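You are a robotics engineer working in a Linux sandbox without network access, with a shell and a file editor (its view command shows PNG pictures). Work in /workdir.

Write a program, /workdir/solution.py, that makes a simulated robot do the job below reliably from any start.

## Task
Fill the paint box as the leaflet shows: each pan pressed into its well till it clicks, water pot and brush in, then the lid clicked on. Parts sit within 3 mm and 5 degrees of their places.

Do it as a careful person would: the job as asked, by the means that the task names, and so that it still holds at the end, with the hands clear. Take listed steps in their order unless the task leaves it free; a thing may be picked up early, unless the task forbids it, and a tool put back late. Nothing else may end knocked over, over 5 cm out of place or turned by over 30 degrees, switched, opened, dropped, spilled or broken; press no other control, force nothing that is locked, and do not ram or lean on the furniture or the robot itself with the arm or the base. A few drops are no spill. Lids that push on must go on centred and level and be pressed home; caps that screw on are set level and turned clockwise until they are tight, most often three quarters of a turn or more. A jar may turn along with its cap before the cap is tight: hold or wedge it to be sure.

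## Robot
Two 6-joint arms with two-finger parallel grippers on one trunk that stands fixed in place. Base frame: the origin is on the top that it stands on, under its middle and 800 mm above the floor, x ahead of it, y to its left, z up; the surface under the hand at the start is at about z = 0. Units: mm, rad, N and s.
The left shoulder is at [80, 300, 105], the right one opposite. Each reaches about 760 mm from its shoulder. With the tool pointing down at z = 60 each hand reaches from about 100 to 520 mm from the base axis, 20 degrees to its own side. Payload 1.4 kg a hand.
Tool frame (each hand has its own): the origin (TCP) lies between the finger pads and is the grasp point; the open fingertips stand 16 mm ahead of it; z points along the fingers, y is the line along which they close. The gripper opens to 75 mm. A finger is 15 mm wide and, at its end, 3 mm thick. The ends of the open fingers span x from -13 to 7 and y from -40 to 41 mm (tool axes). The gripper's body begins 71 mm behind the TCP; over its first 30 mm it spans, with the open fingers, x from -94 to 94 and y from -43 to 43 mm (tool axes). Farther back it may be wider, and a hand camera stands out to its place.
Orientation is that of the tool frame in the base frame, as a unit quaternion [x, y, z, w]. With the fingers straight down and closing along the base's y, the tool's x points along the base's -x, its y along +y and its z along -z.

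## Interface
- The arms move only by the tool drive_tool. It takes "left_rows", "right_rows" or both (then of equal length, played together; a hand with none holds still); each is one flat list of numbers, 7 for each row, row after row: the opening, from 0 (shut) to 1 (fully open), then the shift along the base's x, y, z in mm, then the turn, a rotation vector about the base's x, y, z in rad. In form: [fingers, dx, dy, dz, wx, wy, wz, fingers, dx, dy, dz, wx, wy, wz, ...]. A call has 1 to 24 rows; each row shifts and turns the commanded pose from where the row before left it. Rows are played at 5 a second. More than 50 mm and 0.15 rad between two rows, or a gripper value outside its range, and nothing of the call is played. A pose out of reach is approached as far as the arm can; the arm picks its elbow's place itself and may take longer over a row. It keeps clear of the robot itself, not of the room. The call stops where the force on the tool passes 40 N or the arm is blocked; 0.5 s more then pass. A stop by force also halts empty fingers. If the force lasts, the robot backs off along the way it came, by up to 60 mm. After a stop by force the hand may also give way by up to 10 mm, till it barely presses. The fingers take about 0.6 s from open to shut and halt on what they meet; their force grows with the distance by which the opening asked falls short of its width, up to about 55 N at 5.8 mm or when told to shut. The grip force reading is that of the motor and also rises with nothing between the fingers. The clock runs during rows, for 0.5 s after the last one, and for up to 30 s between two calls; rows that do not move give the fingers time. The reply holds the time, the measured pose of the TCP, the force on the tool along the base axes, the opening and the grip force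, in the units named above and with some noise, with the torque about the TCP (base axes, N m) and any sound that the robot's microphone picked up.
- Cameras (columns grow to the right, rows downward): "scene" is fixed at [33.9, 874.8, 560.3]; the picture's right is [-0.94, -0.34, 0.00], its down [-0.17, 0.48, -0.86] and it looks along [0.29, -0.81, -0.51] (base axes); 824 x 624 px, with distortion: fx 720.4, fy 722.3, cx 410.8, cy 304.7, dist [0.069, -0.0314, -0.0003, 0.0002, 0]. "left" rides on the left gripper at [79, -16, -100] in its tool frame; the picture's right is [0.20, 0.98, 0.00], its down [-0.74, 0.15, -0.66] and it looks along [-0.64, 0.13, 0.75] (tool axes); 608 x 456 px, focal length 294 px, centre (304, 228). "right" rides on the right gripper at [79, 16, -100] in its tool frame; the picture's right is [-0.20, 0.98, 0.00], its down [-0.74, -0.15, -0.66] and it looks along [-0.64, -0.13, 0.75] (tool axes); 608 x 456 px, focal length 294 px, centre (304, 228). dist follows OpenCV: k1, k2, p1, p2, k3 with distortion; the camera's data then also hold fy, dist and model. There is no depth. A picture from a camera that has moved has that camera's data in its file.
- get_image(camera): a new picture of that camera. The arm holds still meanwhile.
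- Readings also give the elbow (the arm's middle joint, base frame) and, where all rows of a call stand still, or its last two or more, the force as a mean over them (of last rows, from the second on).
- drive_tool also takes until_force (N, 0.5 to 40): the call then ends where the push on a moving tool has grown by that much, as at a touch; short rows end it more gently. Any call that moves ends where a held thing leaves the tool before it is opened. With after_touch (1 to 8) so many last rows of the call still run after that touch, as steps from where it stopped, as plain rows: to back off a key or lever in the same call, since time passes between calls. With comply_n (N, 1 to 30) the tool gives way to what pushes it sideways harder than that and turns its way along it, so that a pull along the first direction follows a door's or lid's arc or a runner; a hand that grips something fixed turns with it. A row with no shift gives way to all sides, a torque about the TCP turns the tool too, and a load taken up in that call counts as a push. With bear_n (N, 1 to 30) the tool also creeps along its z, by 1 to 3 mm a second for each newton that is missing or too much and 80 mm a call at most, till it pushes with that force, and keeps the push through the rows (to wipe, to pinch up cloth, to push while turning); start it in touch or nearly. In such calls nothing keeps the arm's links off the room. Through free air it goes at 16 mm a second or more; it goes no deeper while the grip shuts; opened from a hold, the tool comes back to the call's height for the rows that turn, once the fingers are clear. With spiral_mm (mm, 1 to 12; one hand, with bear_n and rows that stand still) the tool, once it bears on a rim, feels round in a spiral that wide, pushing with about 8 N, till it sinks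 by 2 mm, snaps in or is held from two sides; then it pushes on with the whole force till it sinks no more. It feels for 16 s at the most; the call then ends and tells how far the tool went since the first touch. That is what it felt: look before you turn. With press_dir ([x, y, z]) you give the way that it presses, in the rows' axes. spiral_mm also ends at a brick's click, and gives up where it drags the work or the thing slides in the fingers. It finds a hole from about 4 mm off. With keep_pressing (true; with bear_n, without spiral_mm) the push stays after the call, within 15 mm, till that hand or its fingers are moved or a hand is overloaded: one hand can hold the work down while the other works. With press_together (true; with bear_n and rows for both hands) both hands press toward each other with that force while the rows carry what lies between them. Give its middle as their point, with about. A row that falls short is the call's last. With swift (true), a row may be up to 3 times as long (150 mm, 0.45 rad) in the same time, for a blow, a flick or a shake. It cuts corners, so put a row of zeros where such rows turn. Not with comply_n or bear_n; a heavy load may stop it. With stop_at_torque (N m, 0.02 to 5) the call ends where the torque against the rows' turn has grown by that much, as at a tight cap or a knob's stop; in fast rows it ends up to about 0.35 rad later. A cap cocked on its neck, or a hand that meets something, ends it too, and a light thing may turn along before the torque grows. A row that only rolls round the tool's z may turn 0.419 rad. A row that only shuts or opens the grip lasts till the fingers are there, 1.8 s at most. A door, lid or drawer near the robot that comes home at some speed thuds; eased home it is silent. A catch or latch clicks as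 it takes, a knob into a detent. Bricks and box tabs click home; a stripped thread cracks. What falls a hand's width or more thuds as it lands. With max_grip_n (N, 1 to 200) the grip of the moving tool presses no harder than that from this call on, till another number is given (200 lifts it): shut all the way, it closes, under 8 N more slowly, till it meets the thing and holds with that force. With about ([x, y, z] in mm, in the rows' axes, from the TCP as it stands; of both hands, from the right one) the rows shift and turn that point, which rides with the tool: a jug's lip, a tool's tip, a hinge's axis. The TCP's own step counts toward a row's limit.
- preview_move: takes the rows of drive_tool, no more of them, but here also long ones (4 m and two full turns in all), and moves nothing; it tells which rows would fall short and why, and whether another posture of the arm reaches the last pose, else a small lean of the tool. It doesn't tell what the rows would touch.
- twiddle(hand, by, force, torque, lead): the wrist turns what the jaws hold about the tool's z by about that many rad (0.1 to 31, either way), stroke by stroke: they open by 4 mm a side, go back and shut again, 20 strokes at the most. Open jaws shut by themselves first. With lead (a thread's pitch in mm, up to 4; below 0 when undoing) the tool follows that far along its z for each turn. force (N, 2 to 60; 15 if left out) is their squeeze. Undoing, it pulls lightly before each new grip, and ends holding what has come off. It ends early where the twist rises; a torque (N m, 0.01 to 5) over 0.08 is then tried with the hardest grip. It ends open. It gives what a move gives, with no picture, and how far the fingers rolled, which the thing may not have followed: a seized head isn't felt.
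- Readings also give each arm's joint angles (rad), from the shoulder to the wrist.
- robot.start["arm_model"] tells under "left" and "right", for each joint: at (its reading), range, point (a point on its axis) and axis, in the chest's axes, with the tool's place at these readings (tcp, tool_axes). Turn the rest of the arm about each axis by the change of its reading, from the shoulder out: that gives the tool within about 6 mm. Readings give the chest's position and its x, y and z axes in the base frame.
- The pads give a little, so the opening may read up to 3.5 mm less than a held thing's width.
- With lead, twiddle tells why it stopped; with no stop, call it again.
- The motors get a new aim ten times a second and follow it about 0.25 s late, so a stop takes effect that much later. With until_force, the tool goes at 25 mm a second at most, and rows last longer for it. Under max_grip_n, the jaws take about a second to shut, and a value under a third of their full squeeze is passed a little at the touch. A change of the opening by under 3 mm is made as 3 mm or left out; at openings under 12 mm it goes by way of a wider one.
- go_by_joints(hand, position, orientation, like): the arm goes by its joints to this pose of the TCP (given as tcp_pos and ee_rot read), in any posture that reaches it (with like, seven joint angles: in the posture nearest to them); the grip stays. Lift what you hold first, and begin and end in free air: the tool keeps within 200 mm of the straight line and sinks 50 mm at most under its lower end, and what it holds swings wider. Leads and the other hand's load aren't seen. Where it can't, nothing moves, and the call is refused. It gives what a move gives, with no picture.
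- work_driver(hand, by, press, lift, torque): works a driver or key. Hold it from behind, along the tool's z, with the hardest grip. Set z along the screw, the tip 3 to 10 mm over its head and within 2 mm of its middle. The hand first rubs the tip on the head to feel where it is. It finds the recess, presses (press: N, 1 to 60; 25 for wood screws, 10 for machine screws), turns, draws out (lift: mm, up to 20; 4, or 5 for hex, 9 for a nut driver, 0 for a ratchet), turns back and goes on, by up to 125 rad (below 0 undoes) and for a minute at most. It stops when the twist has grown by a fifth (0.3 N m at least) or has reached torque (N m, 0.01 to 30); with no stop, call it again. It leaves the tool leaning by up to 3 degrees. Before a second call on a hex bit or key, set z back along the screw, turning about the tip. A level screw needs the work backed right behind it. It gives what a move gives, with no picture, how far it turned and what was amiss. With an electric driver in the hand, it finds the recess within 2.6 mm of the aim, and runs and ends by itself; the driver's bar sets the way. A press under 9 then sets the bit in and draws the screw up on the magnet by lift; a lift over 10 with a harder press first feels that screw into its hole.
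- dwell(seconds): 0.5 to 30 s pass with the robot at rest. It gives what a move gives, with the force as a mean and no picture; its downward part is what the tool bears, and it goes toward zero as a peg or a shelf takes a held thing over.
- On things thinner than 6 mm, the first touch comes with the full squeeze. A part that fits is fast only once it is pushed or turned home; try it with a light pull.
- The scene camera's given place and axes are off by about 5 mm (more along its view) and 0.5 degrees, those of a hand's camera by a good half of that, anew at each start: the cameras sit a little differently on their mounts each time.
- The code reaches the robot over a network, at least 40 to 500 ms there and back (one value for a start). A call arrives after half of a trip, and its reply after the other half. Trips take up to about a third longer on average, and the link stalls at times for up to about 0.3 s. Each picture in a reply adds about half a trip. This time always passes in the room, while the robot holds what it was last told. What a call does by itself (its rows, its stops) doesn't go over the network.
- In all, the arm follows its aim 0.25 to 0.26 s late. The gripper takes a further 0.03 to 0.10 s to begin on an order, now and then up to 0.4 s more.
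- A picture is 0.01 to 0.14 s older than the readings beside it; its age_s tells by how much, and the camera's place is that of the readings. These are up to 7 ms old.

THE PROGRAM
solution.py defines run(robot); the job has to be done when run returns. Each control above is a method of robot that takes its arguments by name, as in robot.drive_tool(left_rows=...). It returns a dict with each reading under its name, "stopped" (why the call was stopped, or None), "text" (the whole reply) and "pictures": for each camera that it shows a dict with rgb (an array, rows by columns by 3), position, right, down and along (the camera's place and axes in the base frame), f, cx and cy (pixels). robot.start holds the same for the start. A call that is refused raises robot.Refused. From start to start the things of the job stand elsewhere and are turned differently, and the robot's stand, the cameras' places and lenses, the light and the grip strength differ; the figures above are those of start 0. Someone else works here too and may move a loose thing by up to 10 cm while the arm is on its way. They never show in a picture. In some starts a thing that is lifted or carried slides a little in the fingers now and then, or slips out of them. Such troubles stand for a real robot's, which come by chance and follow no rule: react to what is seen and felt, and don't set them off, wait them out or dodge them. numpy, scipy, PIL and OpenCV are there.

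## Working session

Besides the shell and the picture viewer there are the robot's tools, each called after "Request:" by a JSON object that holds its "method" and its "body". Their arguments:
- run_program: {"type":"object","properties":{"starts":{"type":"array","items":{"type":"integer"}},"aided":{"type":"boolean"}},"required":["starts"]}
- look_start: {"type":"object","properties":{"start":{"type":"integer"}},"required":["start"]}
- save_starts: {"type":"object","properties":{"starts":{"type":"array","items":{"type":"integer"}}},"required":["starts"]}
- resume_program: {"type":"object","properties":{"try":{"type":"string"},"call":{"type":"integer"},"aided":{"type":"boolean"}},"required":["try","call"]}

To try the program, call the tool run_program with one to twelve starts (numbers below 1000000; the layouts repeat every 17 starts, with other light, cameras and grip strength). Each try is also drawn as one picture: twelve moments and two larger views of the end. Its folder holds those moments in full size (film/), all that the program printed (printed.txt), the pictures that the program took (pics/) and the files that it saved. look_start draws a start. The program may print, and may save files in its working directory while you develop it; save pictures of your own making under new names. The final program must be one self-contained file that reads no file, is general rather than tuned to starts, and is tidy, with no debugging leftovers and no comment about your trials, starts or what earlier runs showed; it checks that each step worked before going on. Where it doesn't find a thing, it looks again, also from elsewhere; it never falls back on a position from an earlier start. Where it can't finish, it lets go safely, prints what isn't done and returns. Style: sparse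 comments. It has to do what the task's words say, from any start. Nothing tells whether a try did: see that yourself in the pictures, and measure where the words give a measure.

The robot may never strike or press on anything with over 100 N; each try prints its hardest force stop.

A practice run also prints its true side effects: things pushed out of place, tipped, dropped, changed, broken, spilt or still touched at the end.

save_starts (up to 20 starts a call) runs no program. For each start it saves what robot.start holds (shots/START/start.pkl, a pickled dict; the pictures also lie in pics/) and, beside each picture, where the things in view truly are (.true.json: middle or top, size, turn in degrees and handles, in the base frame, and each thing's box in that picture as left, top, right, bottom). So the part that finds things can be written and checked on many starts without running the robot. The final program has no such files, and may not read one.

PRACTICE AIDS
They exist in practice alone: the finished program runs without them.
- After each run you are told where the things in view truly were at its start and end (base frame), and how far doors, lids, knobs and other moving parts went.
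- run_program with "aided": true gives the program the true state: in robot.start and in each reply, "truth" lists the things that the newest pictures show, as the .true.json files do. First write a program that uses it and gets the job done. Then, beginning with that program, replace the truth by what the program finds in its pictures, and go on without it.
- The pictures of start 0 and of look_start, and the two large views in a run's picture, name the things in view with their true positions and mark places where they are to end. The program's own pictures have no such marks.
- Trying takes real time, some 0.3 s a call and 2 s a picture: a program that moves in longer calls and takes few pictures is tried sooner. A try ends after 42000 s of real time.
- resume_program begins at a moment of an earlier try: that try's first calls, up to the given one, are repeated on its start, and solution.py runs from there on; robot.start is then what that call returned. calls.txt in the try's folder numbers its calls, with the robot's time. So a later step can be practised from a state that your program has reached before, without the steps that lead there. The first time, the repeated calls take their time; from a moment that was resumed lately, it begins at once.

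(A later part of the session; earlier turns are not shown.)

```bash
cd /workdir && cat src/e_things.py
```

```text
class Part:
    """A convex piece of a thing: the hull of some points, grown by a radius."""

    def __init__(self, paint, points, radius=0.0):
        self.paint, self.points, self.radius = paint, np.asarray(points, float), radius
        self.low, self.high = self.points.min(0) - radius, self.points.max(0) + radius
        self.middle = self.points.mean(0)
        self.hull = self.points + np.sign(self.points - self.middle) * 0.8 * radius

    def outline(self, view, T, spacing=3.0):
        """Points, tangents and normals round the silhouette, in the thing's frame."""
        uv = view.project(apply(T, self.points))
        hull = cv2.convexHull(uv.astype(np.float32), returnPoints=False)[:, 0]
        a, b = self.points[hull], self.points[np.roll(hull, -1)]
        m = unit(np.cross(b - a, a - apply(inv(T), view.eye)))
        m *= np.sign(((a - self.middle) * m).sum(1))[:, None]
        length = norm(uv[np.roll(hull, -1)] - uv[hull])
        ends = np.cumsum(length)
        count = int(np.clip(ends[-1] / spacing, 16, 200))
        s = (np.arange(count) + 0.5) * ends[-1] / count
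        k = np.minimum(np.searchsorted(ends, s), len(ends) - 1)
        f = 1 - (ends[k] - s) / np.maximum(length[k], 1e-6)
        return a[k] + (b - a)[k] * f[:, None] + self.radius * m[k], unit(b - a)[k], m[k]


def lathe(*rings):
    return np.vstack([ring(radius, z, 20) for radius, z in rings])


def leanings(degrees, count):
    return [turn((np.cos(a), np.sin(a), 0), degrees) for a in np.arange(count) * 2 * np.pi / count]


def grasps(frames, pitches, tip):
    """Tool poses that close along each frame's y, pitched about it, with the fingers reaching down to tip."""
    return products(frames, [pose((0, 0, tip + 7.5 * abs(np.sin(np.radians(a))))) @ turn(EY, a) @ DOWN @ pose((2, 0, -15))
                             for a in pitches])


Sighting = collections.namedtuple("Sighting", "T mark edges eye")  # the mark runs from 0 to 1


class Thing:
    """Something to be put into the box: how it looks and how it is handled. In its place its z points up."""

    parts, creases, stack = (), None, 2  # the first part is searched for; they are stacked along that axis
    glossy = False  # whether its sides mirror their surroundings
    tone, sway, slight = (0, 2), 12, 11  # its brightness; how far a guess may be off; a tilt that counts as none
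    height = 5.0  # of the first part over the board, as a first guess
    aim, distance = np.zeros(3), 55.0  # what to point at for a close look, and from how far
    spins = turns(EZ, (0, 180))  # turns that leave it the same
    rests = [np.eye(4)]  # ways to lie it down
    lift, squeeze, forces, clicks = 30.0, 55, (6, 12, 18, 24, 29, 33), True
    give = 12.0  # degrees by which it may turn between the fingers
    play = (3, 5)  # how freely it is fitted when its place in the box is checked
    allowed = (2.5, 2.5, 3.5, 5)  # how far off its place it may then seem: along its axes, and turned

    def __init__(self, name, seat, seats=None):
        self.name, self.seat = name, seat
        self.seats = seat @ (self.spins if seats is None else seats)
        self.hull = np.vstack([part.hull for part in self.parts])
        self.leads, self.seated, self.clicked = [], False, False
        self.failures = np.zeros((2, 1)) + self.dislikes()

    def dislikes(self):
        """Costs of the grasps that give a poor view of the thing in the fingers."""
        return np.zeros(len(self.grasps))

    def like(self, T, other):
        """Of the poses that look the same as T, the one nearest to another."""
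        options = T @ self.spins
        return options[(options[:, :3, :3] * other[:3, :3]).sum((1, 2)).argmax()]

    def shell(self):
        return self.hull

    def bottom(self, T):
        return apply(T, self.shell())[:, 2].min()

    def room(self, X):
        return box_distance(X, self.half)

    def width(self, g):
        return np.ptp(self.hull @ self.grasps[g, :3, 1])

    def ordered(self, view, T):
        eye = apply(inv(T), view.eye)
        return sorted(self.parts, key=lambda part: np.maximum(part.low - eye, eye - part.high)[self.stack])

    def edges(self, view, T):
        """The edges in view, as (the paint inside them, points, tangents, normals)."""
        found, covers = [], []
        for part in self.ordered(view, T):
            P, t, m = part.outline(view, T)
            uv = view.project(apply(T, P))
            keep = np.all([depth_in(cover, uv) < -0.7 for cover in covers] + [np.ones(len(P), bool)], 0)
            found.append((None if self.glossy or part.paint == "white" else part.paint, P[keep], t[keep], m[keep]))
            covers.append(uv)
        if self.faces(view, T):
            P, t, m = self.creases.outline(view, T)
            keep = depth_in(covers[0], view.project(apply(T, P))) > 2.2
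            found.append((self.creases.paint, P[keep], t[keep], m[keep]))
        return [edges for edges in found if len(edges[1])]

    def faces(self, view, T):
        return self.creases is not None and apply(inv(T), view.eye)[2] > self.creases.high[2] + 25

    def cover(self, view, T):
        """How the picture's colours agree with a pose: sum, count, and the pixels of the first part."""
        parts = self.ordered(view, T)[::-1]
        hulls = [view.project(apply(T, part.hull)) for part in parts]
        low = np.maximum(np.vstack(hulls).min(0), 0).astype(int)
        high = np.minimum(np.vstack(hulls).max(0) + 2, view.hidden.shape[::-1]).astype(int)
        if (high <= low).any():
            return 0.0, 0, np.zeros((0, 2), int)
        patch = np.s_[low[1]:high[1], low[0]:high[0]]
        labels = np.zeros(view.hidden[patch].shape, np.uint8)
        for part, uv in zip(parts, hulls):
            cv2.fillConvexPoly(labels, cv2.convexHull(np.round(np.clip(uv - low, -3000, 3000) * 8).astype(np.int32)),
                               1 + self.parts.index(part), shift=3)
        labels[view.hidden[patch] > 0] = 0
        total = sum((2 * view.paint(part.paint)[patch][labels == i + 1] - 1).sum() for i, part in enumerate(self.parts))
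        return float(total), int((labels > 0).sum()), np.argwhere(labels == 1)[:, ::-1] + low

    def find_edges(self, view, T, reach):
        """Edge points, where the picture has them, the way across, their weight and how clear they are."""
        steps = np.arange(-reach - 3, reach + 3.01, 0.5)
        near = np.exp(-0.5 * (steps[6:-6] / reach) ** 2)
        rows = []
        for paint, P, t, m in self.edges(view, T):
            uv, n = view.across(apply(T, P), t @ T[:3, :3].T, m @ T[:3, :3].T)
            C, i = profiles(view.rgb, uv, n, steps), np.arange(len(P))
            strength = norm(C[:, 4:-8] - C[:, 8:-4])
            strength = strength / (strength + 25)
            if paint == "black":
                light = np.log(C.max(-1) + 20)
                strength = np.maximum(np.tanh(1.5 * (light[:, 8:-4] - light[:, 4:-8])), 0.25 * strength)
            elif paint:
                total = np.cumsum(profiles(view.paint(paint), uv, n, steps), 1)
                strength = np.maximum((2 * total[:, 6:-6] - total[:, :-12] - total[:, 12:]) / 6, 0.45 * strength)
            k = (strength * near).argmax(1)
            contrast = unit(C[i, k + 3] - C[i, k + 10])
            slope = ((C[:, :-2] - C[:, 2:]) * contrast[:, None]).sum(-1)
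            found = uv + n * (steps[1] + 0.5 * crest(slope, k + 5))[:, None]
            weight = np.full(len(P), 1.0 if paint else 0.5) * view.shows(uv)
            rows.append((P, found, n, weight, ramp(strength[i, k], 0.1, 0.3)))
        return [np.concatenate(column) for column in zip(*rows)]

    def fit(self, view, T, prior, sunk=-np.inf, shaded=False):
        """Refines a pose. What lies lower than sunk in the thing's frame is not looked for; in shade, colour counts less."""
        for reach in (6, 4, 3, 2):
            P, found, n, weight, clear = self.find_edges(view, T, reach)
            P, found, n, weight, clear = (column[P[:, 2] > sunk] for column in (P, found, n, weight, clear))
            T, r, _ = adjust(T, view, P, found, n, 1.5 * weight * clear, prior, max(0.35 * reach, 1.0))
        edges = (weight * clear * np.exp(-0.5 * (r / 0.8) ** 2)).sum()
        total, count, own = self.cover(view, T)
        if len(own) < 12:
            return Sighting(T, 0.0, 0.0, view.eye)
        value = np.percentile(view.hsv[own[:, 1], own[:, 0], 2], 70)
        colour = ramp(value - self.tone[0], -0.08, 0.04) * ramp(self.tone[1] - value, -0.08, 0.04)
        colour *= ramp(total / count + 0.5 * self.glossy, -0.4, 0.8)
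        colour = 0.8 + 0.2 * colour if shaded else colour
        share = edges / max(weight.sum(), 1) * min(1, 1.8 * (weight > 0).mean())
        return Sighting(T, float(colour * share), float(edges * colour ** 0.5), view.eye)

    def blobs(self, view):
        """Middles of the near patches of the first part's colour that have about its size."""
        part, found = self.parts[0], []
        size = np.sort(np.ptp(part.hull, axis=0))
        for level in (0.5, 0.85):
            mask = ((view.paint(part.paint) > level) & (view.hidden == 0)).astype(np.uint8)
            _, _, stats, middles = cv2.connectedComponentsWithStats(cv2.morphologyEx(mask, cv2.MORPH_OPEN, np.ones((3, 3))))
            for (_, _, w, h, area), uv in zip(stats[1:], middles[1:]):
                p = view.hit(uv, BOARD_TOP + self.height)
                scale = view.f[0] / ((p - view.eye) @ view.T[:3, 2])
                if (area > 25 and 0.35 * size[0] * size[1] < area / scale ** 2 < 3.5 * size[1] * size[2]
                        and max(w, h) / scale < 2.6 * size[2] and norm(p - view.eye) < 350 and 60 < p[0] < 620
                        and all(norm(uv - other) > 4 * scale for other in found)):
                    found.append(uv)
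        return found

    def seed(self, view, T, p):
        """Centres a guess on a patch of colour. Gives how promising it is, and the guess."""
        own = self.cover(view, T)[2]
        T = pose(p - view.hit(own.mean(0), p[2])) @ T if len(own) else T
        return self.promise(view, T), T

    def promise(self, view, T):
        return self.cover(view, T)[0]

    def sight(self, view, uv, ground, tries):
        """The best pose for a patch of colour."""
        p = view.hit(uv, ground + self.height)
        seeds = [self.seed(view, pose(p) @ R @ pose(-self.parts[0].middle), p) for R in self.attitudes]
        seeds = [T for _, T in sorted(seeds, key=lambda seed: -seed[0])]
        free = [self.fit(view, T, Prior(T, (20, 20, 6), self.sway)) for T in seeds[:tries]]
        level = [T for T in seeds if lean(T) < 1][:1] + [flat(s.T[:3, 3], heading(s.T)) for s in free if lean(s.T) < self.slight]
        level = [self.fit(view, T, Prior(T, (20, 20, 6), (0.3, 0.3, 12))) for T in level[:3]]
        return max(level + [s for s in free if lean(s.T) >= self.slight], default=Sighting(None, 0.0, 0.0, view.eye),
                   key=lambda s: s.edges * (1.1 if lean(s.T) < self.slight else 1))

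    def entries(self):
        """The corners that may go in first: for each its place, the way out through it, and the tilt."""
        ways = np.array([(1, 1, 0), (1, -1, 0), (-1, 1, 0), (-1, -1, 0)], float)
        return [(self.half * (u - EZ), u, np.radians(np.cross(EZ, u * self.tilts))) for u in ways]


SIDES = [np.eye(4), turn(EY, 90), turn(EY, -90), turn(EX, 90), turn(EX, -90)]


class Pan(Thing):
    half = np.array([11, 16.5, 8])
    creases = Part(None, corners((-9.9, -15.3, 7.4), (9.9, 15.3, 7.4))[::2])
    attitudes = np.vstack([products([np.eye(4)] + leanings(26, 6), turns(EZ, range(0, 180, 20))),
                           products(turns(EZ, range(0, 360, 20)), [turn(EY, 90), turn(EX, 90)]),
                           products(turns(EZ, range(0, 180, 30)), [turn(EY, 180)])])
    grasps, rests = grasps(turns(EZ, range(0, 360, 90)), range(-180, 180, 12), 0.5), SIDES
    # On its way in: the shift towards the leading corner, the height over its place, the share of the tilt.
    depth, tilts = WELL_DEPTH, np.array([12, 8, 0])
    steps = ((-3, 1.2, 1), (3, 1, 1), (2.5, 0.3, 0.5), (2, -0.5, 0), (0, -0.5, 0))

    def __init__(self, colour):
        self.parts = (Part(colour, corners((-9.05, -14.5, -1.2), (9.05, 14.5, 6.5)), 1.5),
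                      Part("white", corners((-10.4, -15.85, -7.4), (10.4, 15.85, -2.5)), 0.5))
        self.tone = {"orange": (0.55, 2), "brown": (0, 0.55)}.get(colour, (0, 2))
        super().__init__(colour + " pan", flat((*WELLS[colour], 8 - self.depth), 90))

    def dislikes(self):
        return 0.4 * abs(self.grasps[:, 0, 1])


class Pot(Thing):
    half = np.array([18, 18, 13.5])
    parts = (Part("teal", lathe((17.2, -12.7), (17.2, 12.7)), 0.7),)
    creases, glossy = Part("black", ring(16, 13.2, 40)), True
    attitudes = np.array([np.eye(4)] + leanings(28, 8) + leanings(90, 16))
    height, spins = 11.0, turns(EZ, range(0, 360, 2))
    grasps, rests = grasps(turns(EZ, range(0, 360, 30)), range(-180, 180, 12), 0), SIDES
    lift, squeeze, forces, clicks = 35.0, 20, (5,), False
    depth = 6.0
    steps = ((-3, 1.5, 1), (3, 1, 1), (2.5, 0.3, 0.5), (2, -0.5, 0), (0, -1, 0))
    allowed = (2.5, 2.5, 3.5, 3.2)

    def __init__(self):
        super().__init__("water pot", pose((*POT_WELL, 13.5 - self.depth)), self.spins[::15])

    def room(self, X):
        return box_distance(np.stack([norm(X[..., :2]), X[..., 2]], -1), self.half[1:])

    def width(self, g):
        return 36.0

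    def seed(self, view, T, p):
        """Its mouth is dark within a bright rim."""
        _, T = super().seed(view, T, p)
        total, count, _ = self.cover(view, T)
        if not self.faces(view, T):
            return total / max(count, 1), T
        shifts = plan_grid(14, 14, 1).reshape(-1, 1, 3)
        inside, rim = (view.sample(view.hsv, apply(T, ring(radius, 13.3)) + shifts)[..., 2] + 0.05 for radius in (14.6, 17))
        score = np.minimum(np.log(rim / inside), 0.6).mean(1)
        return 3 * score.max(), pose(shifts[score.argmax(), 0]) @ T

    def entries(self):
        return [(self.half * (u - EZ), u, np.radians(16 * np.cross(EZ, u))) for u in ring(1, 0, 8)]


def along_y(*rings):
    return apply(turn(EX, -90), lathe(*rings))


class Brush(Thing):
    half, stack = np.array([6, 75, 6]), 1
    parts = (Part("gold", along_y((5.8, -45), (5.8, -25))), Part("black", along_y((5.8, -25), (5.8, 60), (3.6, 75))),
             Part("brown", along_y((0.5, -75), (3.7, -66), (5.7, -55), (5.5, -45))))
    attitudes = turns(EZ, range(0, 360, 4))
    height, distance, sway, slight, spins = 12.0, 75.0, 3, 12, turns(EY, range(0, 360, 2))
    grasps = pose((0, 7, 0)) @ grasps(products(turns(EY, range(-30, 31, 10)), turns(EZ, (90, -90))), (-16, -8, 0, 8, 16), -4.5)
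    squeeze, forces, clicks = 25, (), False
    depth, tilts, steps = 6.0, np.zeros(3), ((0, 4.5, 0),)
    give, play, allowed = 3.0, ((3, 3, 0.1), (0.1, 0.1, 3)), (2.2, 2.9, 1, 3)

    def __init__(self):
        super().__init__("brush", pose((*GROOVE, 6 - self.depth)), turns(EY, range(-30, 31, 10)))

    def dislikes(self):
        return 1.5 * (self.grasps[:, 1, 0] > 0)

    def width(self, g):
        return 12.0

    def find_edges(self, view, T, reach):
        """The glossy handle's long sides tell little beside the ferrule and the ends."""
        P, found, n, weight, clear = super().find_edges(view, T, reach)
        return P, found, n, weight * np.where((P[:, 1] > -24.5) & (P[:, 1] < 74), 0.15, 1), clear

    def sight(self, view, uv, ground, tries):
        found = [Thing.sight(self, view, uv, ground + dz, 1) for dz in (0, -7, 7)[:3 if tries > 2 else 1]]
        return max(found, key=lambda s: s.edges)


class Lid(Thing):
    """It is clear: only its knob has a colour, and its walls show as faint straight lines."""

    half = np.array([62.5, 105, 17.5])
    parts = (Part("knob", lathe((10.2, 19), (10.2, 36)), 1.5),)
    attitudes = turns(EZ, range(0, 180, 3))
    height, aim, distance, sway, slight = 45.0, 20 * EZ, 70.0, (4, 4, 6), 2.5
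    grasps = grasps(turns(EZ, range(0, 360, 15)), range(-24, 25, 8), 21.5)
    lift = 45.0
    depth, tilts = 6.0, np.array([4, 2.5, 0])
    steps = ((3.5, 1.8, 1), (-3, 1.5, 1), (-2.5, 1, 0.5), (-1.5, 0, 0), (0, 0, 0))
    give, play, allowed = 3.0, (3, 2), (2.5, 2.5, 3.5, 1.5)

    def __init__(self):
        super().__init__("lid", pose((0, 0, 17.5 - self.depth)))

    def shell(self):
        P = np.array(list(itertools.product(np.linspace(-1, 1, 7), np.linspace(-1, 1, 11), (-1, 1))))
        return P[abs(P[:, :2]).max(1) == 1] * self.half

    def room(self, X):
        return np.minimum(box_distance(X, self.half), box_distance(X - 27.5 * EZ, (12, 12, 10)))

    def width(self, g):
        return 24.0

    def wall_edges(self, view, T, reach):
        P, m = [], []
        for half, z in (((60.5, 103), -17.5), (self.half[:2], 17.5)):
            for axis, s in itertools.product((0, 1), (1, -1)):
                for t in np.linspace(-1, 1, 5 + 3 * (1 - axis)) * (half[1 - axis] - 16):
                    m.append(s * np.eye(3)[axis])
                    P.append(m[-1] * half[axis] + t * np.eye(3)[1 - axis] + z * EZ)
        P, m = np.array(P), np.array(m)
        X, along = apply(T, P), np.cross(m, EZ) @ T[:3, :3].T
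        uv, n = view.across(X, along, m @ T[:3, :3].T)
        steps = np.arange(-reach - 2, reach + 2.01, 0.5)
        p = np.log(profiles(view.rgb, uv, n, steps, 10.8).sum(2) + 30)
        slope = p[:, :-4] - p[:, 4:]
        inside = (P[:, 2] < 0) & (((view.project(X + 35 * T[:3, 2]) - uv) * n).sum(1) > 5)
        slope = np.where(inside[:, None], slope, abs(slope))
        strength = slope / (abs(slope) + 0.03)
        k = (strength[:, 2:-2] * np.exp(-0.5 * (steps[4:-4] / reach) ** 2)).argmax(1) + 2
        found = uv + n * (steps[2] + 0.5 * crest(slope, k))[:, None]
        shown = np.all([view.shows(view.project(X + t * along) + a * n) for t in (-9, 0, 9) for a in (-3, 3)], 0)
        return P, found, n, shown * np.where(inside, 3.0, 1.0), ramp(strength[np.arange(len(P)), k], 0.15, 0.5)

    def find_edges(self, view, T, reach):
        knob = super().find_edges(view, T, reach)
        knob[3] = 0.5 * knob[3]
        return [np.concatenate(pair) for pair in zip(knob, self.wall_edges(view, T, 1.3 * reach))]

    def promise(self, view, T):
        _, _, _, weight, clear = self.wall_edges(view, T, 4)
        return weight @ (clear - 0.4)
```

```bash
cd /workdir && cat src/f_bench.py; cat devhooks.py; cat mk.sh tr.sh; cat st.py grab.py
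```

```text
CELL = 5.0
FLOOR = apply(pose((350, 0, 0)), plan_grid(400, 700, CELL))
BOARD_HALF = np.array([130.0, 300.0])
SURVEY = ((400, 300), (400, 460), (240, 440), (220, 270), (230, 80), (400, 110))


def worth(sighting):
    return sighting.mark * np.interp(norm(sighting.T[:3, 3] - sighting.eye), (200, 350), (1, 0.7))


class Bench:
    """What is known of the bench and the things on it, and the moves that keep clear of them."""

    def __init__(self, robot):
        self.arms = [Arm(robot, "left"), Arm(robot, "right")]
        self.things = [Pan(colour) for colour in WELLS] + [Pot(), Brush(), Lid()]
        self.busy = self.calibration = self.board = None
        self.wood, self.seen, self.hills = np.zeros((3,) + FLOOR.shape[:2])
        self.random = np.random.default_rng(0)

    @property
    def box(self):
        return self.calibration.box

    def where(self, thing):
        if thing.seated:
            return self.box @ thing.seat
        return max(thing.leads, key=worth).T if thing.leads else None

    def loose(self):
        return [thing for thing in self.things if not thing.seated and all(arm.load is not thing for arm in self.arms)]

    def room(self, X, skip=None, box_top=0.0):
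        """How far points stay from the things, the box and whatever else stands on the bench."""
        i = np.clip(np.round((X[..., :2] - FLOOR[0, 0, :2]) / CELL).astype(int), 0, np.array(self.hills.shape) - 1)
        hill = self.hills[i[..., 0], i[..., 1]]
        room = np.where(hill > 0, 0.5 * (X[..., 2] - hill), 99.0)
        if self.calibration:
            room = np.minimum(room, box_distance(apply(inv(self.box), X) - (box_top - 20) * EZ, (62.5, 105, 20)))
        for thing in self.things:
            T = self.where(thing)
            if thing is not skip and T is not None:
                room = np.minimum(room, thing.room(apply(inv(T), X)))
        return room

    def clearance(self, arm, poses):
        """The room of the hand and its load at each pose."""
        P = hand_points(max(arm.gap, 75 * arm.grip))
        if arm.load:
            P = np.vstack([P, apply(arm.hold, arm.load.shell())])
        X = apply_all(poses, P)
        return np.minimum(self.room(X), X[..., 2] - BOARD_TOP).min(-1)

    def travel(self, arm, goal):
        """Takes a hand to a pose by the lowest way that keeps clear, with the other hand out of its way."""
        if self.busy not in (None, arm):
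            self.park(self.busy)
        self.busy = arm
        q, room = arm.solve(goal)
        if room < -0.01:
            raise Trouble(f"the {arm.side} hand cannot reach")
        heights = (0, 75, 90, 105, 120, 140) if self.calibration else (110,)
        routes = [arm.route(q, height) for height in heights]
        rooms = np.array([self.clearance(arm, arm.fk(route + arm.bias)).min() for route in routes])
        arm.follow(routes[np.argmax(rooms > min(22, rooms.max() - 1))], 3)

    def park(self, arm):
        self.travel(arm, pose((280, 420 * arm.sign, 150)) @ turn(EY, -12) @ turn(EZ, 20 * arm.sign) @ DOWN)
        self.busy = None

    def nearest(self, point):
        return min(self.arms, key=lambda arm: norm(point[:2] - arm.points[0, :2]) - 60 * (arm is self.busy))

    def see(self, arm, point, distance, twist=0.0):
        """A picture with the fingers pointing at a place from that far away, as upright as they can."""
        arm.grip = arm.grip if arm.load else 1.0
        F = arm.outward(np.asarray(point, float))
        options = np.array([drawn_back(F @ turn(EY, -a) @ turn(EZ, twist + more_twist) @ DOWN, distance + more)
                            for more in (0, 25, 60) for more_twist in (0, 50, -50) for a in range(0, 49, 6)])
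        good = np.minimum(arm.solve(options)[1] / 0.04, self.clearance(arm, options) / 15)
        if good.max() < 0.3:
            raise Trouble(f"the {arm.side} hand cannot get a view")
        self.travel(arm, options[np.argmax(np.minimum(good, 1))])
        return arm.look()

    def survey(self, arm, jitter=0.0):
        views = []
        for x, y in SURVEY + self.random.uniform(-1, 1, (len(SURVEY), 2)) * jitter:
            views.append(self.see(arm, (x, y * arm.sign, 10), 130, self.random.uniform(-2, 2) * jitter))
        return views

    def explore(self):
        """Looks over the bench, finds the box, and learns from it how each arm and camera truly stand."""
        for arm in self.arms:
            arm.sync()
        views = []
        for jitter in (0, 25, 40):
            views += [view for arm in self.arms for view in self.survey(arm, jitter)]
            edges, box = max((search_box(view) for view in views), key=lambda found: found[0])
            if edges > 150:
                break
        else:
            raise Trouble("the paint box was not found")
        self.calibration = Calibration(self.arms, flat((*box[:2, 3], BOX_TOP), heading(box)))
        for arm in self.arms[::-1]:
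            views += self.calibrate(arm, [view for view in views if view.arm is arm])
        for view in views:
            self.notice(view.arm.view(view.picture, view.q, view.gap))

    def calibrate(self, arm, earlier):
        views = []
        for more in (0, 20, -20):
            views += [self.see(arm, self.box[:3, 3] + (0, y * arm.sign, 0), distance, twist * arm.sign + more)
                      for y, distance, twist in ((0, 110, 0), (30, 75, 55), (-20, 80, -45))]
            mount = mount_from_tips(arm, earlier + views)
            arm.mount = arm.mount if mount is None else mount
            good = []
            for view in views[-3:]:
                view = arm.view(view.picture, view.q, view.gap)
                if self.sight_box(view, wide=True) is not None:
                    good.append(view)
            if len(good) > 1 and (mount is not None or more < 0):
                arm.white = box_white(good, self.box)
                return views
        raise Trouble(f"the {arm.side} camera cannot make out the paint box")

    def sight_box(self, view, wide=False, also=None):
        """The box's pose as this picture shows it, or None."""
        filled = [thing for thing in self.things if thing.seated or thing is also]
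        for spread in (50,) if wide else (0, 20, 110):
            guess = match_box(view, self.box, spread, range(-9, 10, 3), (0.93, 1, 1.07)) if spread else self.box
            T, edges, share, information = fit_box(view, guess, filled)
            if edges > 45 and share > 0.6:
                return self.calibration.add(view, T, information)
        return None

    def find_box(self, arm):
        """Looks for the box again from higher up, all round its last place."""
        filled = [thing for thing in self.things if thing.seated]
        for dx, dy in ((0, 0), (0, 70), (0, -70), (60, 0), (-50, 0)):
            with contextlib.suppress(Trouble):
                view = self.see(arm, self.box[:3, 3] + (dx, dy, 0), 110)
                for part in arm.load.parts if arm.load else ():
                    view.hide(apply(arm.tool @ arm.hold, part.hull), 4)
                edges, T = search_box(view, filled)
                if edges > 100:
                    return self.calibration.add(view, T, fit_box(view, T, filled)[3])
        raise Lost("the paint box was not found")

    def notice(self, view, wanted=None):
        """Takes in what a picture shows of the loose things and of the bench."""
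        seated = [view.project(apply(self.where(thing), thing.hull)) for thing in self.things if thing.seated]
        for thing in self.loose():
            found = []
            for uv in thing.blobs(view):
                if thing.half[2] < 10 and any(depth_in(outline, uv[None]) > 0 for outline in seated):
                    continue
                on_box = (abs(apply(inv(self.box), view.hit(uv, BOX_TOP + thing.height))[:2]) < BOX_HALF).all()
                found.append(thing.sight(view, uv, BOX_TOP if on_box else BOARD_TOP, 8 if thing is wanted else 2))
            if thing is wanted and not any(s.mark > 0.6 for s in found):
                found += [thing.fit(view, old.T, Prior(old.T, 6, 4)) for old in thing.leads]
            found = [s for s in found if s.mark > 0.22]
            thing.leads = found + [old for old in thing.leads if not self.outdated(thing, old, view, found)]
        self.chart(view)

    @staticmethod
    def outdated(thing, old, view, found):
        p = old.T[:3, 3]
        if norm(p - view.eye) < 260 and view.shows(view.project(apply(old.T, thing.parts[0].hull)), 12).mean() > 0.7:
            return True
        return any(norm(s.T[:3, 3] - p) < 25 and worth(s) > 0.8 * worth(old) or s.mark > max(0.7, old.mark - 0.15) for s in found)

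    def chart(self, view):
        """Where the bare bench is not to be seen, something is taken to stand, as steep as a propped-up card."""
        distance = norm(FLOOR - view.eye)
        shown = view.shows(view.project(FLOOR)) & ((FLOOR - view.eye) @ view.T[:3, 2] > 30)
        weight = shown * view.eye[2] / distance * (200 / distance) ** 2
        fade = 1 - 0.2 * np.minimum(weight, 1)
        self.wood = self.wood * fade + weight * view.sample(view.paint("wood"), FLOOR)
        self.seen = self.seen * fade + weight
        covered = np.where(self.seen > 0.01, 1 - 2 * self.wood / np.maximum(self.seen, 0.01), 0).astype(np.float32)
        self.board = match_board(covered, self.box)
        taken = (covered > 0.1) & (box_distance(apply(inv(self.board), FLOOR)[..., :2], BOARD_HALF) > 8)
        for thing in self.things:
            T = self.where(thing)
            if T is not None:
                taken &= thing.room(apply(inv(T), FLOOR + T[2, 3] * EZ)) > 12
        taken = cv2.morphologyEx(taken.astype(np.uint8), cv2.MORPH_OPEN, np.ones((3, 3)))
        taken = cv2.morphologyEx(taken, cv2.MORPH_CLOSE, np.ones((5, 5)))
        self.hills = np.clip(1.9 * CELL * (cv2.distanceTransform(taken, cv2.DIST_L2, 5) - 1), 0, 260) * (FLOOR[..., 0] > 140)

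    def find(self, thing):
        """Gets a close, clear view of a thing, and gives its pose."""
        point, doubts = None, []
        for n in range(12):
            if n % 6 == 5 or not thing.leads and point is None:
                for arm in self.arms:
                    for view in self.survey(arm, 30):
                        self.notice(view)
            leads = [(worth(s) * 0.7 ** sum(norm(s.T[:3, 3] - p) < 30 for p in doubts), apply(s.T, thing.aim))
                     for s in thing.leads]
            value, best = max(leads, key=lambda lead: lead[0], default=(0, None))
            lost = value < 0.3 and point is not None and n % 6 < 3
            point = point if lost or best is None else best
            if point is None:
                continue
            with contextlib.suppress(Trouble):
                view = self.see(self.nearest(point), point, thing.distance + 60 * lost, (0, 60, -60)[n % 3])
                self.notice(view, thing)
                s = max((s for s in thing.leads if s.eye is view.eye), key=worth, default=None)
                if s and s.mark > max(0.56 - 0.025 * n, 0.36) and norm(apply(s.T, thing.aim) - point) < 45 and not lost:
                    thing.leads = [s]
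                    return s.T
            doubts.append(point)
        raise Lost(f"the {thing.name} was not found")

    def free_spots(self, thing, count=6):
        """Places on the board with room for a thing, near to both arms."""
        reach = norm(thing.half[:2])
        P = apply(self.board, plan_grid(*np.maximum(BOARD_HALF - 8 - 0.8 * reach, 1), 10)).reshape(-1, 3)
        room = self.room(P + (BOARD_TOP + 8) * EZ, thing) - reach
        cost = np.max([norm(P[:, :2] - arm.points[0, :2]) for arm in self.arms], 0) - 3 * np.minimum(room, 40)
        cost = np.where(room > 10, cost + self.random.uniform(0, 30, len(P)), np.inf)
        spots = []
        while len(spots) < count and cost.min() < np.inf:
            spots.append(P[cost.argmin()])
            cost[norm(P - spots[-1]) < 65] = np.inf
        return spots


def match_board(covered, box):
    """The pose of the board under the box, from a map of where the bench is covered."""
    best = (-np.inf,)
    for a in heading(box) + np.arange(-3, 4):
        d = box_distance(apply(turn(EZ, -a), plan_grid(330, 330, CELL))[..., :2], BOARD_HALF)
        score = cv2.filter2D(covered, -1, np.where(abs(d) < 20, -np.sign(d), 0).astype(np.float32), borderType=cv2.BORDER_CONSTANT)
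        score[norm(FLOOR[..., :2] - box[:2, 3]) > 180] = -np.inf
        best = max(best, (score.max(), a, score.argmax()))
    return flat(FLOOR.reshape(-1, 3)[best[2]], best[1])



import time as _time,traceback as _tb
np.set_printoptions(precision=1,suppress=True,linewidth=200)
_out=open('trace.txt','w');_R=[None];_t0=_time.process_time();_true={}
def _p(*a):
    print(f'[{_R[0]._n} {_R[0].time:.0f}s]',*a,file=_out,flush=True)
def _T(T):return 'None' if T is None else f'{T[:3,3]} h{heading(T):.0f} l{lean(T):.0f}'
def _d(A,B):return offset(A,B)*[1,1,1,57.3,57.3,57.3]
def _tr(thing):
    k={'water pot':'little','brush':'short','lid':'paint box lid'}.get(thing.name,thing.name.split()[0]);t=[t for n,t in _R[0].truth.items() if n.startswith(k)]
    return f"true {t[0]['centre']} h{t[0]['yaw']} l{t[0]['tilt']}" if t else ''
def _hook(cls,name,after=None,before=None):
    f=getattr(cls,name)
    def g(self,*a,**k):
        b=before(self,*a,**k) if before else None
        try:r=f(self,*a,**k)
        except Trouble as e:
            _p('  !!',name,e);raise
        if after:after(self,r,b,*a,**k)
        return r
    setattr(cls,name,g)
_hook(Bench,'explore',lambda s,r,b:[_p('box',_T(s.box),'board',_T(s.board),[(a.bias*1000,a.mount[:3,3]-a.read_mount[:3,3],a.white*100) for a in s.arms])]+[_p(' ',t.name,_T(s.where(t)),[round(x.mark,2) for x in t.leads],_tr(t)) for t in s.things])
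_hook(Bench,'find',lambda s,r,b,t:_p('FOUND',t.name,_T(r),round(t.leads[0].mark,2),_tr(t)))
_hook(Bench,'notice',lambda s,r,b,v,w=None:w and _p('  notice',[(_T(x.T),round(x.mark,2),round(x.edges)) for x in w.leads if x.eye is v.eye]))
_hook(Bench,'survey',lambda s,r,b,a,j=0:_p('survey',a.side))
_hook(Bench,'sight_box',lambda s,r,b,*a,**k:_p('   box',None if r is None else _d(b,r),_fb[0]),lambda s,*a,**k:s.box)
_fb=[0];_fit_box=fit_box
def fit_box(*a,**k):
    r=_fit_box(*a,**k);_fb[0]=(r[1],round(float(r[2]),2));return r
_hook(Planner,'plan',lambda s,r,b,T:_p('plan',r[0].side,'g',r[1],'w',round(s.thing.width(r[1])),'pitch',round(180-lean(s.thing.grasps[r[1]])),'picklean',round(180-lean(T@s.thing.grasps[r[1]])),'seat' if r[2] is not None else 'put '+_T(r[3]),f'{_time.process_time()-b:.1f}s'),lambda *a:_time.process_time())
_hook(Job,'pick',lambda s,r,b,a,t,T,g:_p(' picked gap',a.gap,'hold-nominal',_d(inv(t.grasps[g]),a.hold)))
_hook(Job,'view_load',lambda s,r,b,a:_p('  hold',_d(b,a.hold),round(a.load.fit(a.view(r.picture,r.q,r.gap),a.tool@a.hold,Prior(a.tool@a.hold,.1,.1),shaded=True).mark,2),_T(a.tool@a.hold),_tr(a.load)),lambda s,a:a.hold)
_hook(Arm,'press',lambda s,r,b,*a:_p('  press',r,s.reply[s.side+'_force'],_tr(s.load) if s.load else ''))
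_hook(Job,'let_go',lambda s,r,b,a,*x:_p(' let go',_tr(b)),lambda s,a,*x:[_p('  at',_d(s.bench.box@a.load.seat,a.load.like(a.tool@a.hold,s.bench.box@a.load.seat)),_tr(a.load)),a.load][1])
_hook(Job,'misfit',lambda s,r,b,t,v:_p('  misfit',round(float(r),2),_tr(t)))
_hook(Job,'finish',lambda s,r,b,t,a=None:_p('FINISH',t.name,r,'clicked',t.clicked,f'cpu {_time.process_time()-_t0:.0f}'))
_hook(Job,'enter',lambda s,r,b,a,seat,t:_p('  entered',r,t,_d(s.bench.box@a.load.seat,a.load.like(a.tool@a.hold,s.bench.box@a.load.seat)),_tr(a.load)))
_hook(Bench,'find_box',lambda s,r,b,a:_p('  refound box',_T(r)))
for _n in('insert','put_down','push_home','recover','set_aside'):_hook(Job,_n,None,lambda s,*a,_n=_n:_p(' >',_n))
CUT=200
class _Cut(BaseException):pass
class _Log:
    def __init__(s,r,dump=True):
        import pickle;s._pk=pickle
        s._r=r;s.start=r.start;s.Refused=r.Refused;s._n=0;s.time=0;s.truth={t['name']:t for t in r.start.get('truth') or []}
        s._f=open('log.pkl','wb') if dump else None;s._dump('start',{},r.start)
    def _dump(s,*e):
        if s._f:s._pk.dump(e,s._f);s._f.flush()
    def __getattr__(s,name):
        fn=getattr(s._r,name)
        def call(**k):
            if name=='get_image':
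                s._pics=s.__dict__.get('_pics',0)+1
                if s._pics>CUT:raise _Cut
            r=fn(**k);s._n+=1;s._dump(name,k,r);s.time=r.get('time',s.time)
            s.truth.update({t['name']:t for t in r.get('truth') or []})
            h=[l for l in r['text'].split('\n') if 'heard' in l]
            if h or r.get('stopped'):_p('   *',h,r.get('stopped'),[r.get(x+'_force') for x in('left','right')])
            return r
        return call
_run=run
def run(robot,dump=True):
    _R[0]=_Log(robot,dump)
    try:_run(_R[0])
    except _Cut:_p('CUT OFF');print('cut off')
    except Exception:_p(_tb.format_exc());raise
    _p('end cpu',round(_time.process_time()-_t0),'pics',_R[0].__dict__.get('_pics'))
#!/bin/bash
cd /workdir
if [ "$1" = final ]; then cat src/*.py > solution.py; else cat src/*.py devhooks.py $1 > solution.py; fi
python -m py_compile solution.py
#!/bin/bash
# tr.sh RUN_START : short trace
grep -v -e "   box \[" -e "  hold " -e "  notice" -e "> insert" -e " let go" -e "   at " -e "  picked" -e "heard: snap" /workdir/runs/$1/trace.txt | sed -n '/\] box /,$p' | grep -v "^\[[0-9]* [0-9]*s\]   [a-z]* pan \[" | cut -c1-${2:-170}
import glob,sys,pickle,json,time
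from tools_montage import montage
for _f in sorted(glob.glob('/workdir/src/*.py')): exec(compile(open(_f).read(),_f,'exec'))
np.set_printoptions(precision=1,suppress=True,linewidth=200)
class Fake:
    def __init__(s,st):s.start=st
def states(run):return pickle.load(open(glob.glob('/workdir/runs/'+run+'*')[0]+'/states.pkl','rb'))
def restore(st,s):
    j=Job(Fake(st));b=j.bench;a=b.arms[s['side']=='right']
    for x,bias in zip(b.arms,s['biases']):x.bias=bias.copy()
    a.q,a.gap,a.mount,a.white,a.hold=s['q'],s['gap'],s['mount'],s['white'],s['hold'];a.width=a.gap;a.grasped=a.hold
    b.named={t.name:t for t in b.things};a.load=b.named.get(s['load']);b.busy=a
    if s['box'] is not None:b.calibration=Calibration(b.arms,s['box']);b.calibration.P=s['P'].copy()
    for t in b.things:
        t.seated=t.name in s['seated'];T=s['where'].get(t.name)
        if T is not None and not t.seated:t.leads=[Sighting(T,.6,0,T[:3,3])]
    a.look=lambda:a.view(s['picture'],s['q'],s['gap'])
    return j,b,a,a.look()
def true(s,name):
    k={'water pot':'little','brush':'short','lid':'paint box lid'}.get(name,name.split()[0]);return [t for n,t in s['truth'].items() if n.startswith(k)][0]
def bgr(v):return np.ascontiguousarray(np.asarray(v.picture['rgb'])[...,::-1])
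def dots(im,uv,c,s=1,o=0,r=1.):
    for x in (uv-o+.5)*s-.5:
        if abs(x).max()<5000:cv2.circle(im,tuple(int(k*16) for k in x),int(16*r),c,-1,cv2.LINE_AA,4)
def zoom(v,p,r,s,th=None,T=None,mask=True):
    u=np.round(v.project(p)).astype(int).clip(-200,800)-r;cut=lambda im:cv2.copyMakeBorder(im,500,500,500,500,cv2.BORDER_CONSTANT)[u[1]+500:u[1]+500+2*r,u[0]+500:u[0]+500+2*r]
    im=cv2.resize(cut(bgr(v)),None,fx=s,fy=s,interpolation=cv2.INTER_CUBIC)
    if mask:cv2.drawContours(im,cv2.findContours(cv2.resize(cut(v.hidden),None,fx=s,fy=s,interpolation=cv2.INTER_NEAREST),cv2.RETR_LIST,cv2.CHAIN_APPROX_NONE)[0],-1,(255,0,255),1)
    if T is not None:
        P,f,n,w,c=th.find_edges(v,T,2);x=v.project(apply(T,P));ok=(c>.5)&(abs(((x-f)*n).sum(1))<1)
        dots(im,x[(w>0)&ok],(0,255,0),s,u);dots(im,x[(w>0)&~ok],(0,0,255),s,u);dots(im,x[w==0],(160,160,160),s,u,.7)
    return im
def fT(T):return 'None' if T is None else f'{T[:3,3]} h{heading(T):.0f} l{lean(T):.1f}'
def dT(A,B):return offset(A,B)*[1,1,1,57.3,57.3,57.3]
"""grab.py RUN [lastcall]: replays a run with its own solution.py; saves the state at every picture to RUN/states.pkl"""
import sys,glob,pickle,os,copy,numpy as np
run=glob.glob('/workdir/runs/'+sys.argv[1]+'*')[0];last=int(sys.argv[2]) if len(sys.argv)>2 else 10**9
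class Stop(BaseException):pass
class Replay:
    class Refused(Exception):pass
    def __init__(s):s.f=open(run+'/log.pkl','rb');s.start=pickle.load(s.f)[2];s.n=0
    def __getattr__(s,name):
        def call(**k):
            try:n,kk,r=pickle.load(s.f)
            except EOFError:raise Stop
            s.n+=1
            if n!=name:print('diverged at',s.n);raise Stop
            if s.n>last:raise Stop
            return r
        return call
os.chdir('/workdir/tmp');ns={};exec(compile(open(run+'/solution.py').read(),'sol','exec'),ns)
R=Replay();S={};B=[]
init=ns['Bench'].__init__
def i2(s,r):init(s,r);B.append(s)
ns['Bench'].__init__=i2
look=ns['Arm'].look
def l2(a):
    v=look(a);b=B[0];f=sys._getframe(1);who=[]
    while f:who.append(f.f_code.co_name);f=f.f_back
    S[R.n]=dict(side=a.side,picture=v.picture,q=v.q,gap=v.gap,bias=a.bias.copy(),mount=a.mount,white=a.white,load=a.load and a.load.name,hold=a.hold,
      box=b.box if b.calibration else None,P=b.calibration.P.copy() if b.calibration else None,biases=[x.bias.copy() for x in b.arms],seated=[t.name for t in b.things if t.seated],
      where={t.name:b.where(t) for t in b.things} if b.calibration else {},truth=dict(ns['_R'][0].truth),who=[w for w in who if w in('view_load','find','pick','finish','survey','calibrate','insert','put_down')])
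    return v
ns['Arm'].look=l2
try:ns['run'](R,False)
except Stop:pass
st=dict(R.start);pickle.dump((st,S),open(run+'/states.pkl','wb'));print(len(S),'states')
```

```bash
cd /workdir && ls runs | tail -20 && ./tr.sh 014_start0 150
```

```text
009_start2
009_start7
010_start22
010_start26
011_start26
012_start17
012_start18
012_start20
012_start23
012_start29
012_start30
012_start32
012_start33
013_start4
014_start0
014_start12
014_start15
014_start16
014_start5
014_start9
[40 83s] box [286.2  53.4  28. ] h1 l0 board [340.  60.   0.] h1 l0 [(array([-13.4,  13.6,  -5.8,  20.4,   7.2, -15.3]), array([-1. ,  1.8,  1. ]), ar
[40 83s]   water pot [193.1 220.2  17.7] h-6 l29 [0.83] true [197.0, 218.0, 20.0] h26.0 l29
[40 83s]   brush [412.3  52.8  20.7] h1 l0 [0.64] true [410.0, 50.0, 23.0] h59.0 l90
[40 83s]   lid [ 354.  -172.3   24.6] h86 l0 [0.24, 0.36, 0.54, 0.81, 0.26] true [348.0, -177.0, 37.0] h-5.0 l0
[43 104s] FOUND yellow pan [339.4 323.3  17.3] h91 l0 0.82 true [345.0, 315.0, 17.0] h-90.0 l0
[43 104s] plan left g 15 w 32 pitch 0 picklean 0 seat 0.0s
[70 158s]   press True [1.3, -2.0, 0.8] true [318.0, 130.0, 31.0] h90.0 l3
[70 158s]   entered True [1] [ 0.5  0.4  0.1 -0.3 -0.1 -0.1] true [318.0, 130.0, 31.0] h90.0 l3
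[75 166s]   misfit 0.54 true [318.0, 130.0, 30.0] h90.0 l0
[75 166s] FINISH yellow pan True clicked True cpu 25
[78 173s] FOUND orange pan [185.8 337.7  12.6] h11 l36 0.85 true [193.0, 331.0, 12.0] h-170.0 l34
[78 173s] plan left g 20 w 32 pitch 60 picklean 24 put [260.9 202.3  21.2] h45 l30 0.3s
[84 186s]  > put_down
[92 202s] FOUND orange pan [270.5 209.3  17.1] h47 l0 0.87 true [272.0, 205.0, 17.0] h-134.0 l0
[92 202s] plan left g 15 w 32 pitch 0 picklean 0 seat 0.0s
[117 252s]   press True [-1.3, 1.4, 3.5] true [318.0, 92.0, 30.0] h90.0 l3
[117 252s]   entered True [2] [-1.  -1.1 -0.   0.1 -0.1 -0. ] true [318.0, 92.0, 30.0] h90.0 l3
[122 262s]   misfit 0.77 true [318.0, 92.0, 30.0] h90.0 l0
[122 262s] FINISH orange pan True clicked True cpu 30
[124 266s] FOUND red pan [297.1 257.9  15.5] h132 l0 0.87 true [300.0, 251.0, 17.0] h-49.0 l0
[124 266s] plan left g 75 w 32 pitch 0 picklean 0 seat 0.0s
[151 312s]   press True [0.5, -1.8, 2.9] true [318.0, 54.0, 30.0] h-90.0 l0
[151 312s]   entered True [2] [-0.4 -1.2 -0.8 -0.5  0.2 -0. ] true [318.0, 54.0, 30.0] h-90.0 l0
[156 320s]   misfit 0.88 true [318.0, 54.0, 30.0] h-90.0 l0
[156 320s] FINISH red pan True clicked True cpu 33
[158 325s] FOUND pink pan [415.4 372.5  10.2] h12 l18 0.74 true [421.0, 363.0, 13.0] h10.0 l21
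[158 325s] plan left g 15 w 32 pitch 0 picklean 18 seat 0.0s
[186 377s]   press True [-2.9, 3.0, -0.4] true [318.0, 16.0, 30.0] h-90.0 l2
[186 377s]   entered True [3] [-1.5 -0.7  0.9  0.2  0.   0.1] true [318.0, 16.0, 30.0] h-90.0 l2
[191 385s]   misfit 1.07 true [318.0, 16.0, 30.0] h-90.0 l0
[191 385s] FINISH pink pan True clicked True cpu 35
[193 389s] FOUND purple pan [241.7 300.4  16.4] h126 l0 0.88 true [246.0, 293.0, 17.0] h-54.0 l0
[193 389s] plan left g 75 w 32 pitch 0 picklean 0 seat 0.0s
[219 436s]   press True [1.4, -3.4, 2.7] true [269.0, 131.0, 30.0] h-90.0 l2
[219 436s]   entered True [3] [ 0.3 -0.5  0.5 -0.3 -0.5 -0.2] true [269.0, 131.0, 30.0] h-90.0 l2
[224 444s]   misfit 0.68 true [269.0, 130.0, 30.0] h-90.0 l0
[224 444s] FINISH purple pan True clicked True cpu 37
[226 448s] FOUND blue pan [415.1 323.9  12.9] h90 l0 0.86 true [420.0, 315.0, 17.0] h-90.0 l0
[226 448s] plan left g 15 w 32 pitch 0 picklean 0 seat 0.0s
[254 502s]   press True [0.0, -2.4, -0.1] true [269.0, 93.0, 30.0] h90.0 l3
[254 502s]   entered True [0] [ 0.2 -0.7  0.8 -1.  -0.4  0.1] true [269.0, 93.0, 30.0] h90.0 l3
[259 509s]   misfit 0.7 true [269.0, 92.0, 30.0] h90.0 l0
[259 509s] FINISH blue pan True clicked True cpu 39
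[261 514s] FOUND green pan [470.2 273.7   9.7] h58 l22 0.9 true [474.0, 266.0, 14.0] h-123.0 l21
[261 514s] plan left g 103 w 22 pitch 24 picklean 11 seat 0.0s
[287 560s]   press True [-1.3, 1.9, 4.7] true [269.0, 54.0, 30.0] h-90.0 l0
[287 560s]   entered True [1] [-1.6 -2.5  2.8  0.   0.2 -0.3] true [269.0, 54.0, 30.0] h-90.0 l0
[292 568s]   misfit 0.83 true [269.0, 54.0, 30.0] h-90.0 l0
[292 568s] FINISH green pan True clicked True cpu 42
[294 573s] FOUND brown pan [472.4 337.3   7.1] h2 l30 0.87 true [477.0, 329.0, 12.0] h-179.0 l28
[294 573s] plan left g 12 w 32 pitch 36 picklean 6 put [278.2 216.8  16.8] h0 l0 0.3s
[302 586s]  > put_down
[310 601s] FOUND brown pan [281.  217.7  15.2] h0 l0 0.83 true [282.0, 212.0, 17.0] h179.0 l0
[310 601s] plan left g 15 w 32 pitch 0 picklean 0 seat 0.0s
[336 646s]   press True [1.1, -4.3, -1.3] true [269.0, 16.0, 30.0] h90.0 l1
[336 646s]   entered True [1] [-0.4 -1.   0.3 -0.9 -0.   0.1] true [269.0, 16.0, 30.0] h90.0 l1
[341 654s]   misfit 0.37 true [269.0, 16.0, 30.0] h90.0 l0
[341 654s] FINISH brown pan True clicked True cpu 46
[343 658s] FOUND water pot [196.3 220.4  20.8] h-1 l27 0.57 true [197.0, 218.0, 20.0] h26.0 l29
[343 658s] plan left g 16 w 36 pitch 12 picklean 16 seat 0.2s
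[371 710s]   press False [-1.8, 3.5, 0.5] true [300.0, -24.0, 36.0] h-92.0 l1
[371 710s]   entered True [4] [-0.7 -0.3  2.5 -0.1 -0.2  0.3] true [300.0, -24.0, 36.0] h-92.0 l1
[376 718s]   misfit 0.48 true [300.0, -24.0, 36.0] h-92.0 l0
[376 718s] FINISH water pot True clicked False cpu 49
[378 722s] FOUND brush [411.4  54.4  21.5] h1 l0 0.62 true [410.0, 50.0, 23.0] h59.0 l90
[378 722s] plan right g 21 w 12 pitch 13 picklean 13 seat 0.1s
[397 758s]   entered True [1] [ 1.6 -0.3  7.5 -0.1  0.1  0.1] true [239.0, 49.0, 37.0] h174.0 l91
[402 766s]   misfit 0.39 true [238.0, 49.0, 29.0] h0.0 l90
[402 766s] FINISH brush True clicked False cpu 53
[404 770s] FOUND lid [ 353.  -173.5   25. ] h86 l0 0.74 true [348.0, -177.0, 37.0] h-5.0 l0
[404 770s] plan right g 143 w 24 pitch 0 picklean 0 seat 0.1s
[434 821s]   press False [-1.9, -1.1, -2.1] true [282.0, 54.0, 56.0] h-89.0 l0
[434 821s]   entered False [3] [-2.4 -1.7 -3.  -0.3  0.1  0.5] true [282.0, 54.0, 56.0] h-89.0 l0
[459 860s]   press False [0.7, 0.5, -5.7] true [291.0, 60.0, 60.0] h-88.0 l6
[459 860s]   entered False [3, 3] [  7.5  -6.  -16.1  -2.1  -0.9   0. ] true [291.0, 60.0, 60.0] h-88.0 l6
[460 862s]   !! enter the right hand cannot reach
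[460 862s]   !! insert the right hand cannot reach
[460 862s]  > recover
[462 864s]  > set_aside
[468 879s] FOUND lid [293.1  64.7  44.2] h3 l3 0.8 true [291.0, 61.0, 55.0] h-89.0 l3
[468 879s] plan left g 101 w 24 pitch 0 picklean 3 seat 0.1s
[500 933s]   press False [-0.5, -3.0, 7.4] true [284.0, 51.0, 53.0] h-90.0 l3
[500 933s]   entered False [2] [-1.7  0.2  2.3 -0.1  0.1  0.3] true [284.0, 51.0, 53.0] h-90.0 l3
[525 970s]   press False [0.9, -0.2, 4.7] true [287.0, 51.0, 53.0] h-90.0 l3
[525 970s]   entered False [2, 1] [ 1.1 -1.2  2.3 -0.3 -0.5 -0. ] true [287.0, 51.0, 53.0] h-90.0 l3
[550 1006s]   press False [-2.1, 3.4, 4.4] true [284.0, 51.0, 53.0] h-90.0 l3
[550 1006s]   entered False [2, 1, 3] [-1.4  0.4  2.5  0.1  0.   0.2] true [284.0, 51.0, 53.0] h-90.0 l3
[571 1037s]   press True [-0.1, -3.0, -0.3] true [286.0, 51.0, 50.0] h-90.0 l0
[571 1037s]   entered True [2, 1, 3, 0] [ 0.4  0.5  0.2 -0.5 -0.4  0.2] true [286.0, 51.0, 50.0] h-90.0 l0
[576 1047s]   misfit 0.2 true [286.0, 51.0, 50.0] h-90.0 l0
[576 1047s] FINISH lid True clicked True cpu 68
[577 1052s] end cpu 68 pics 107
```

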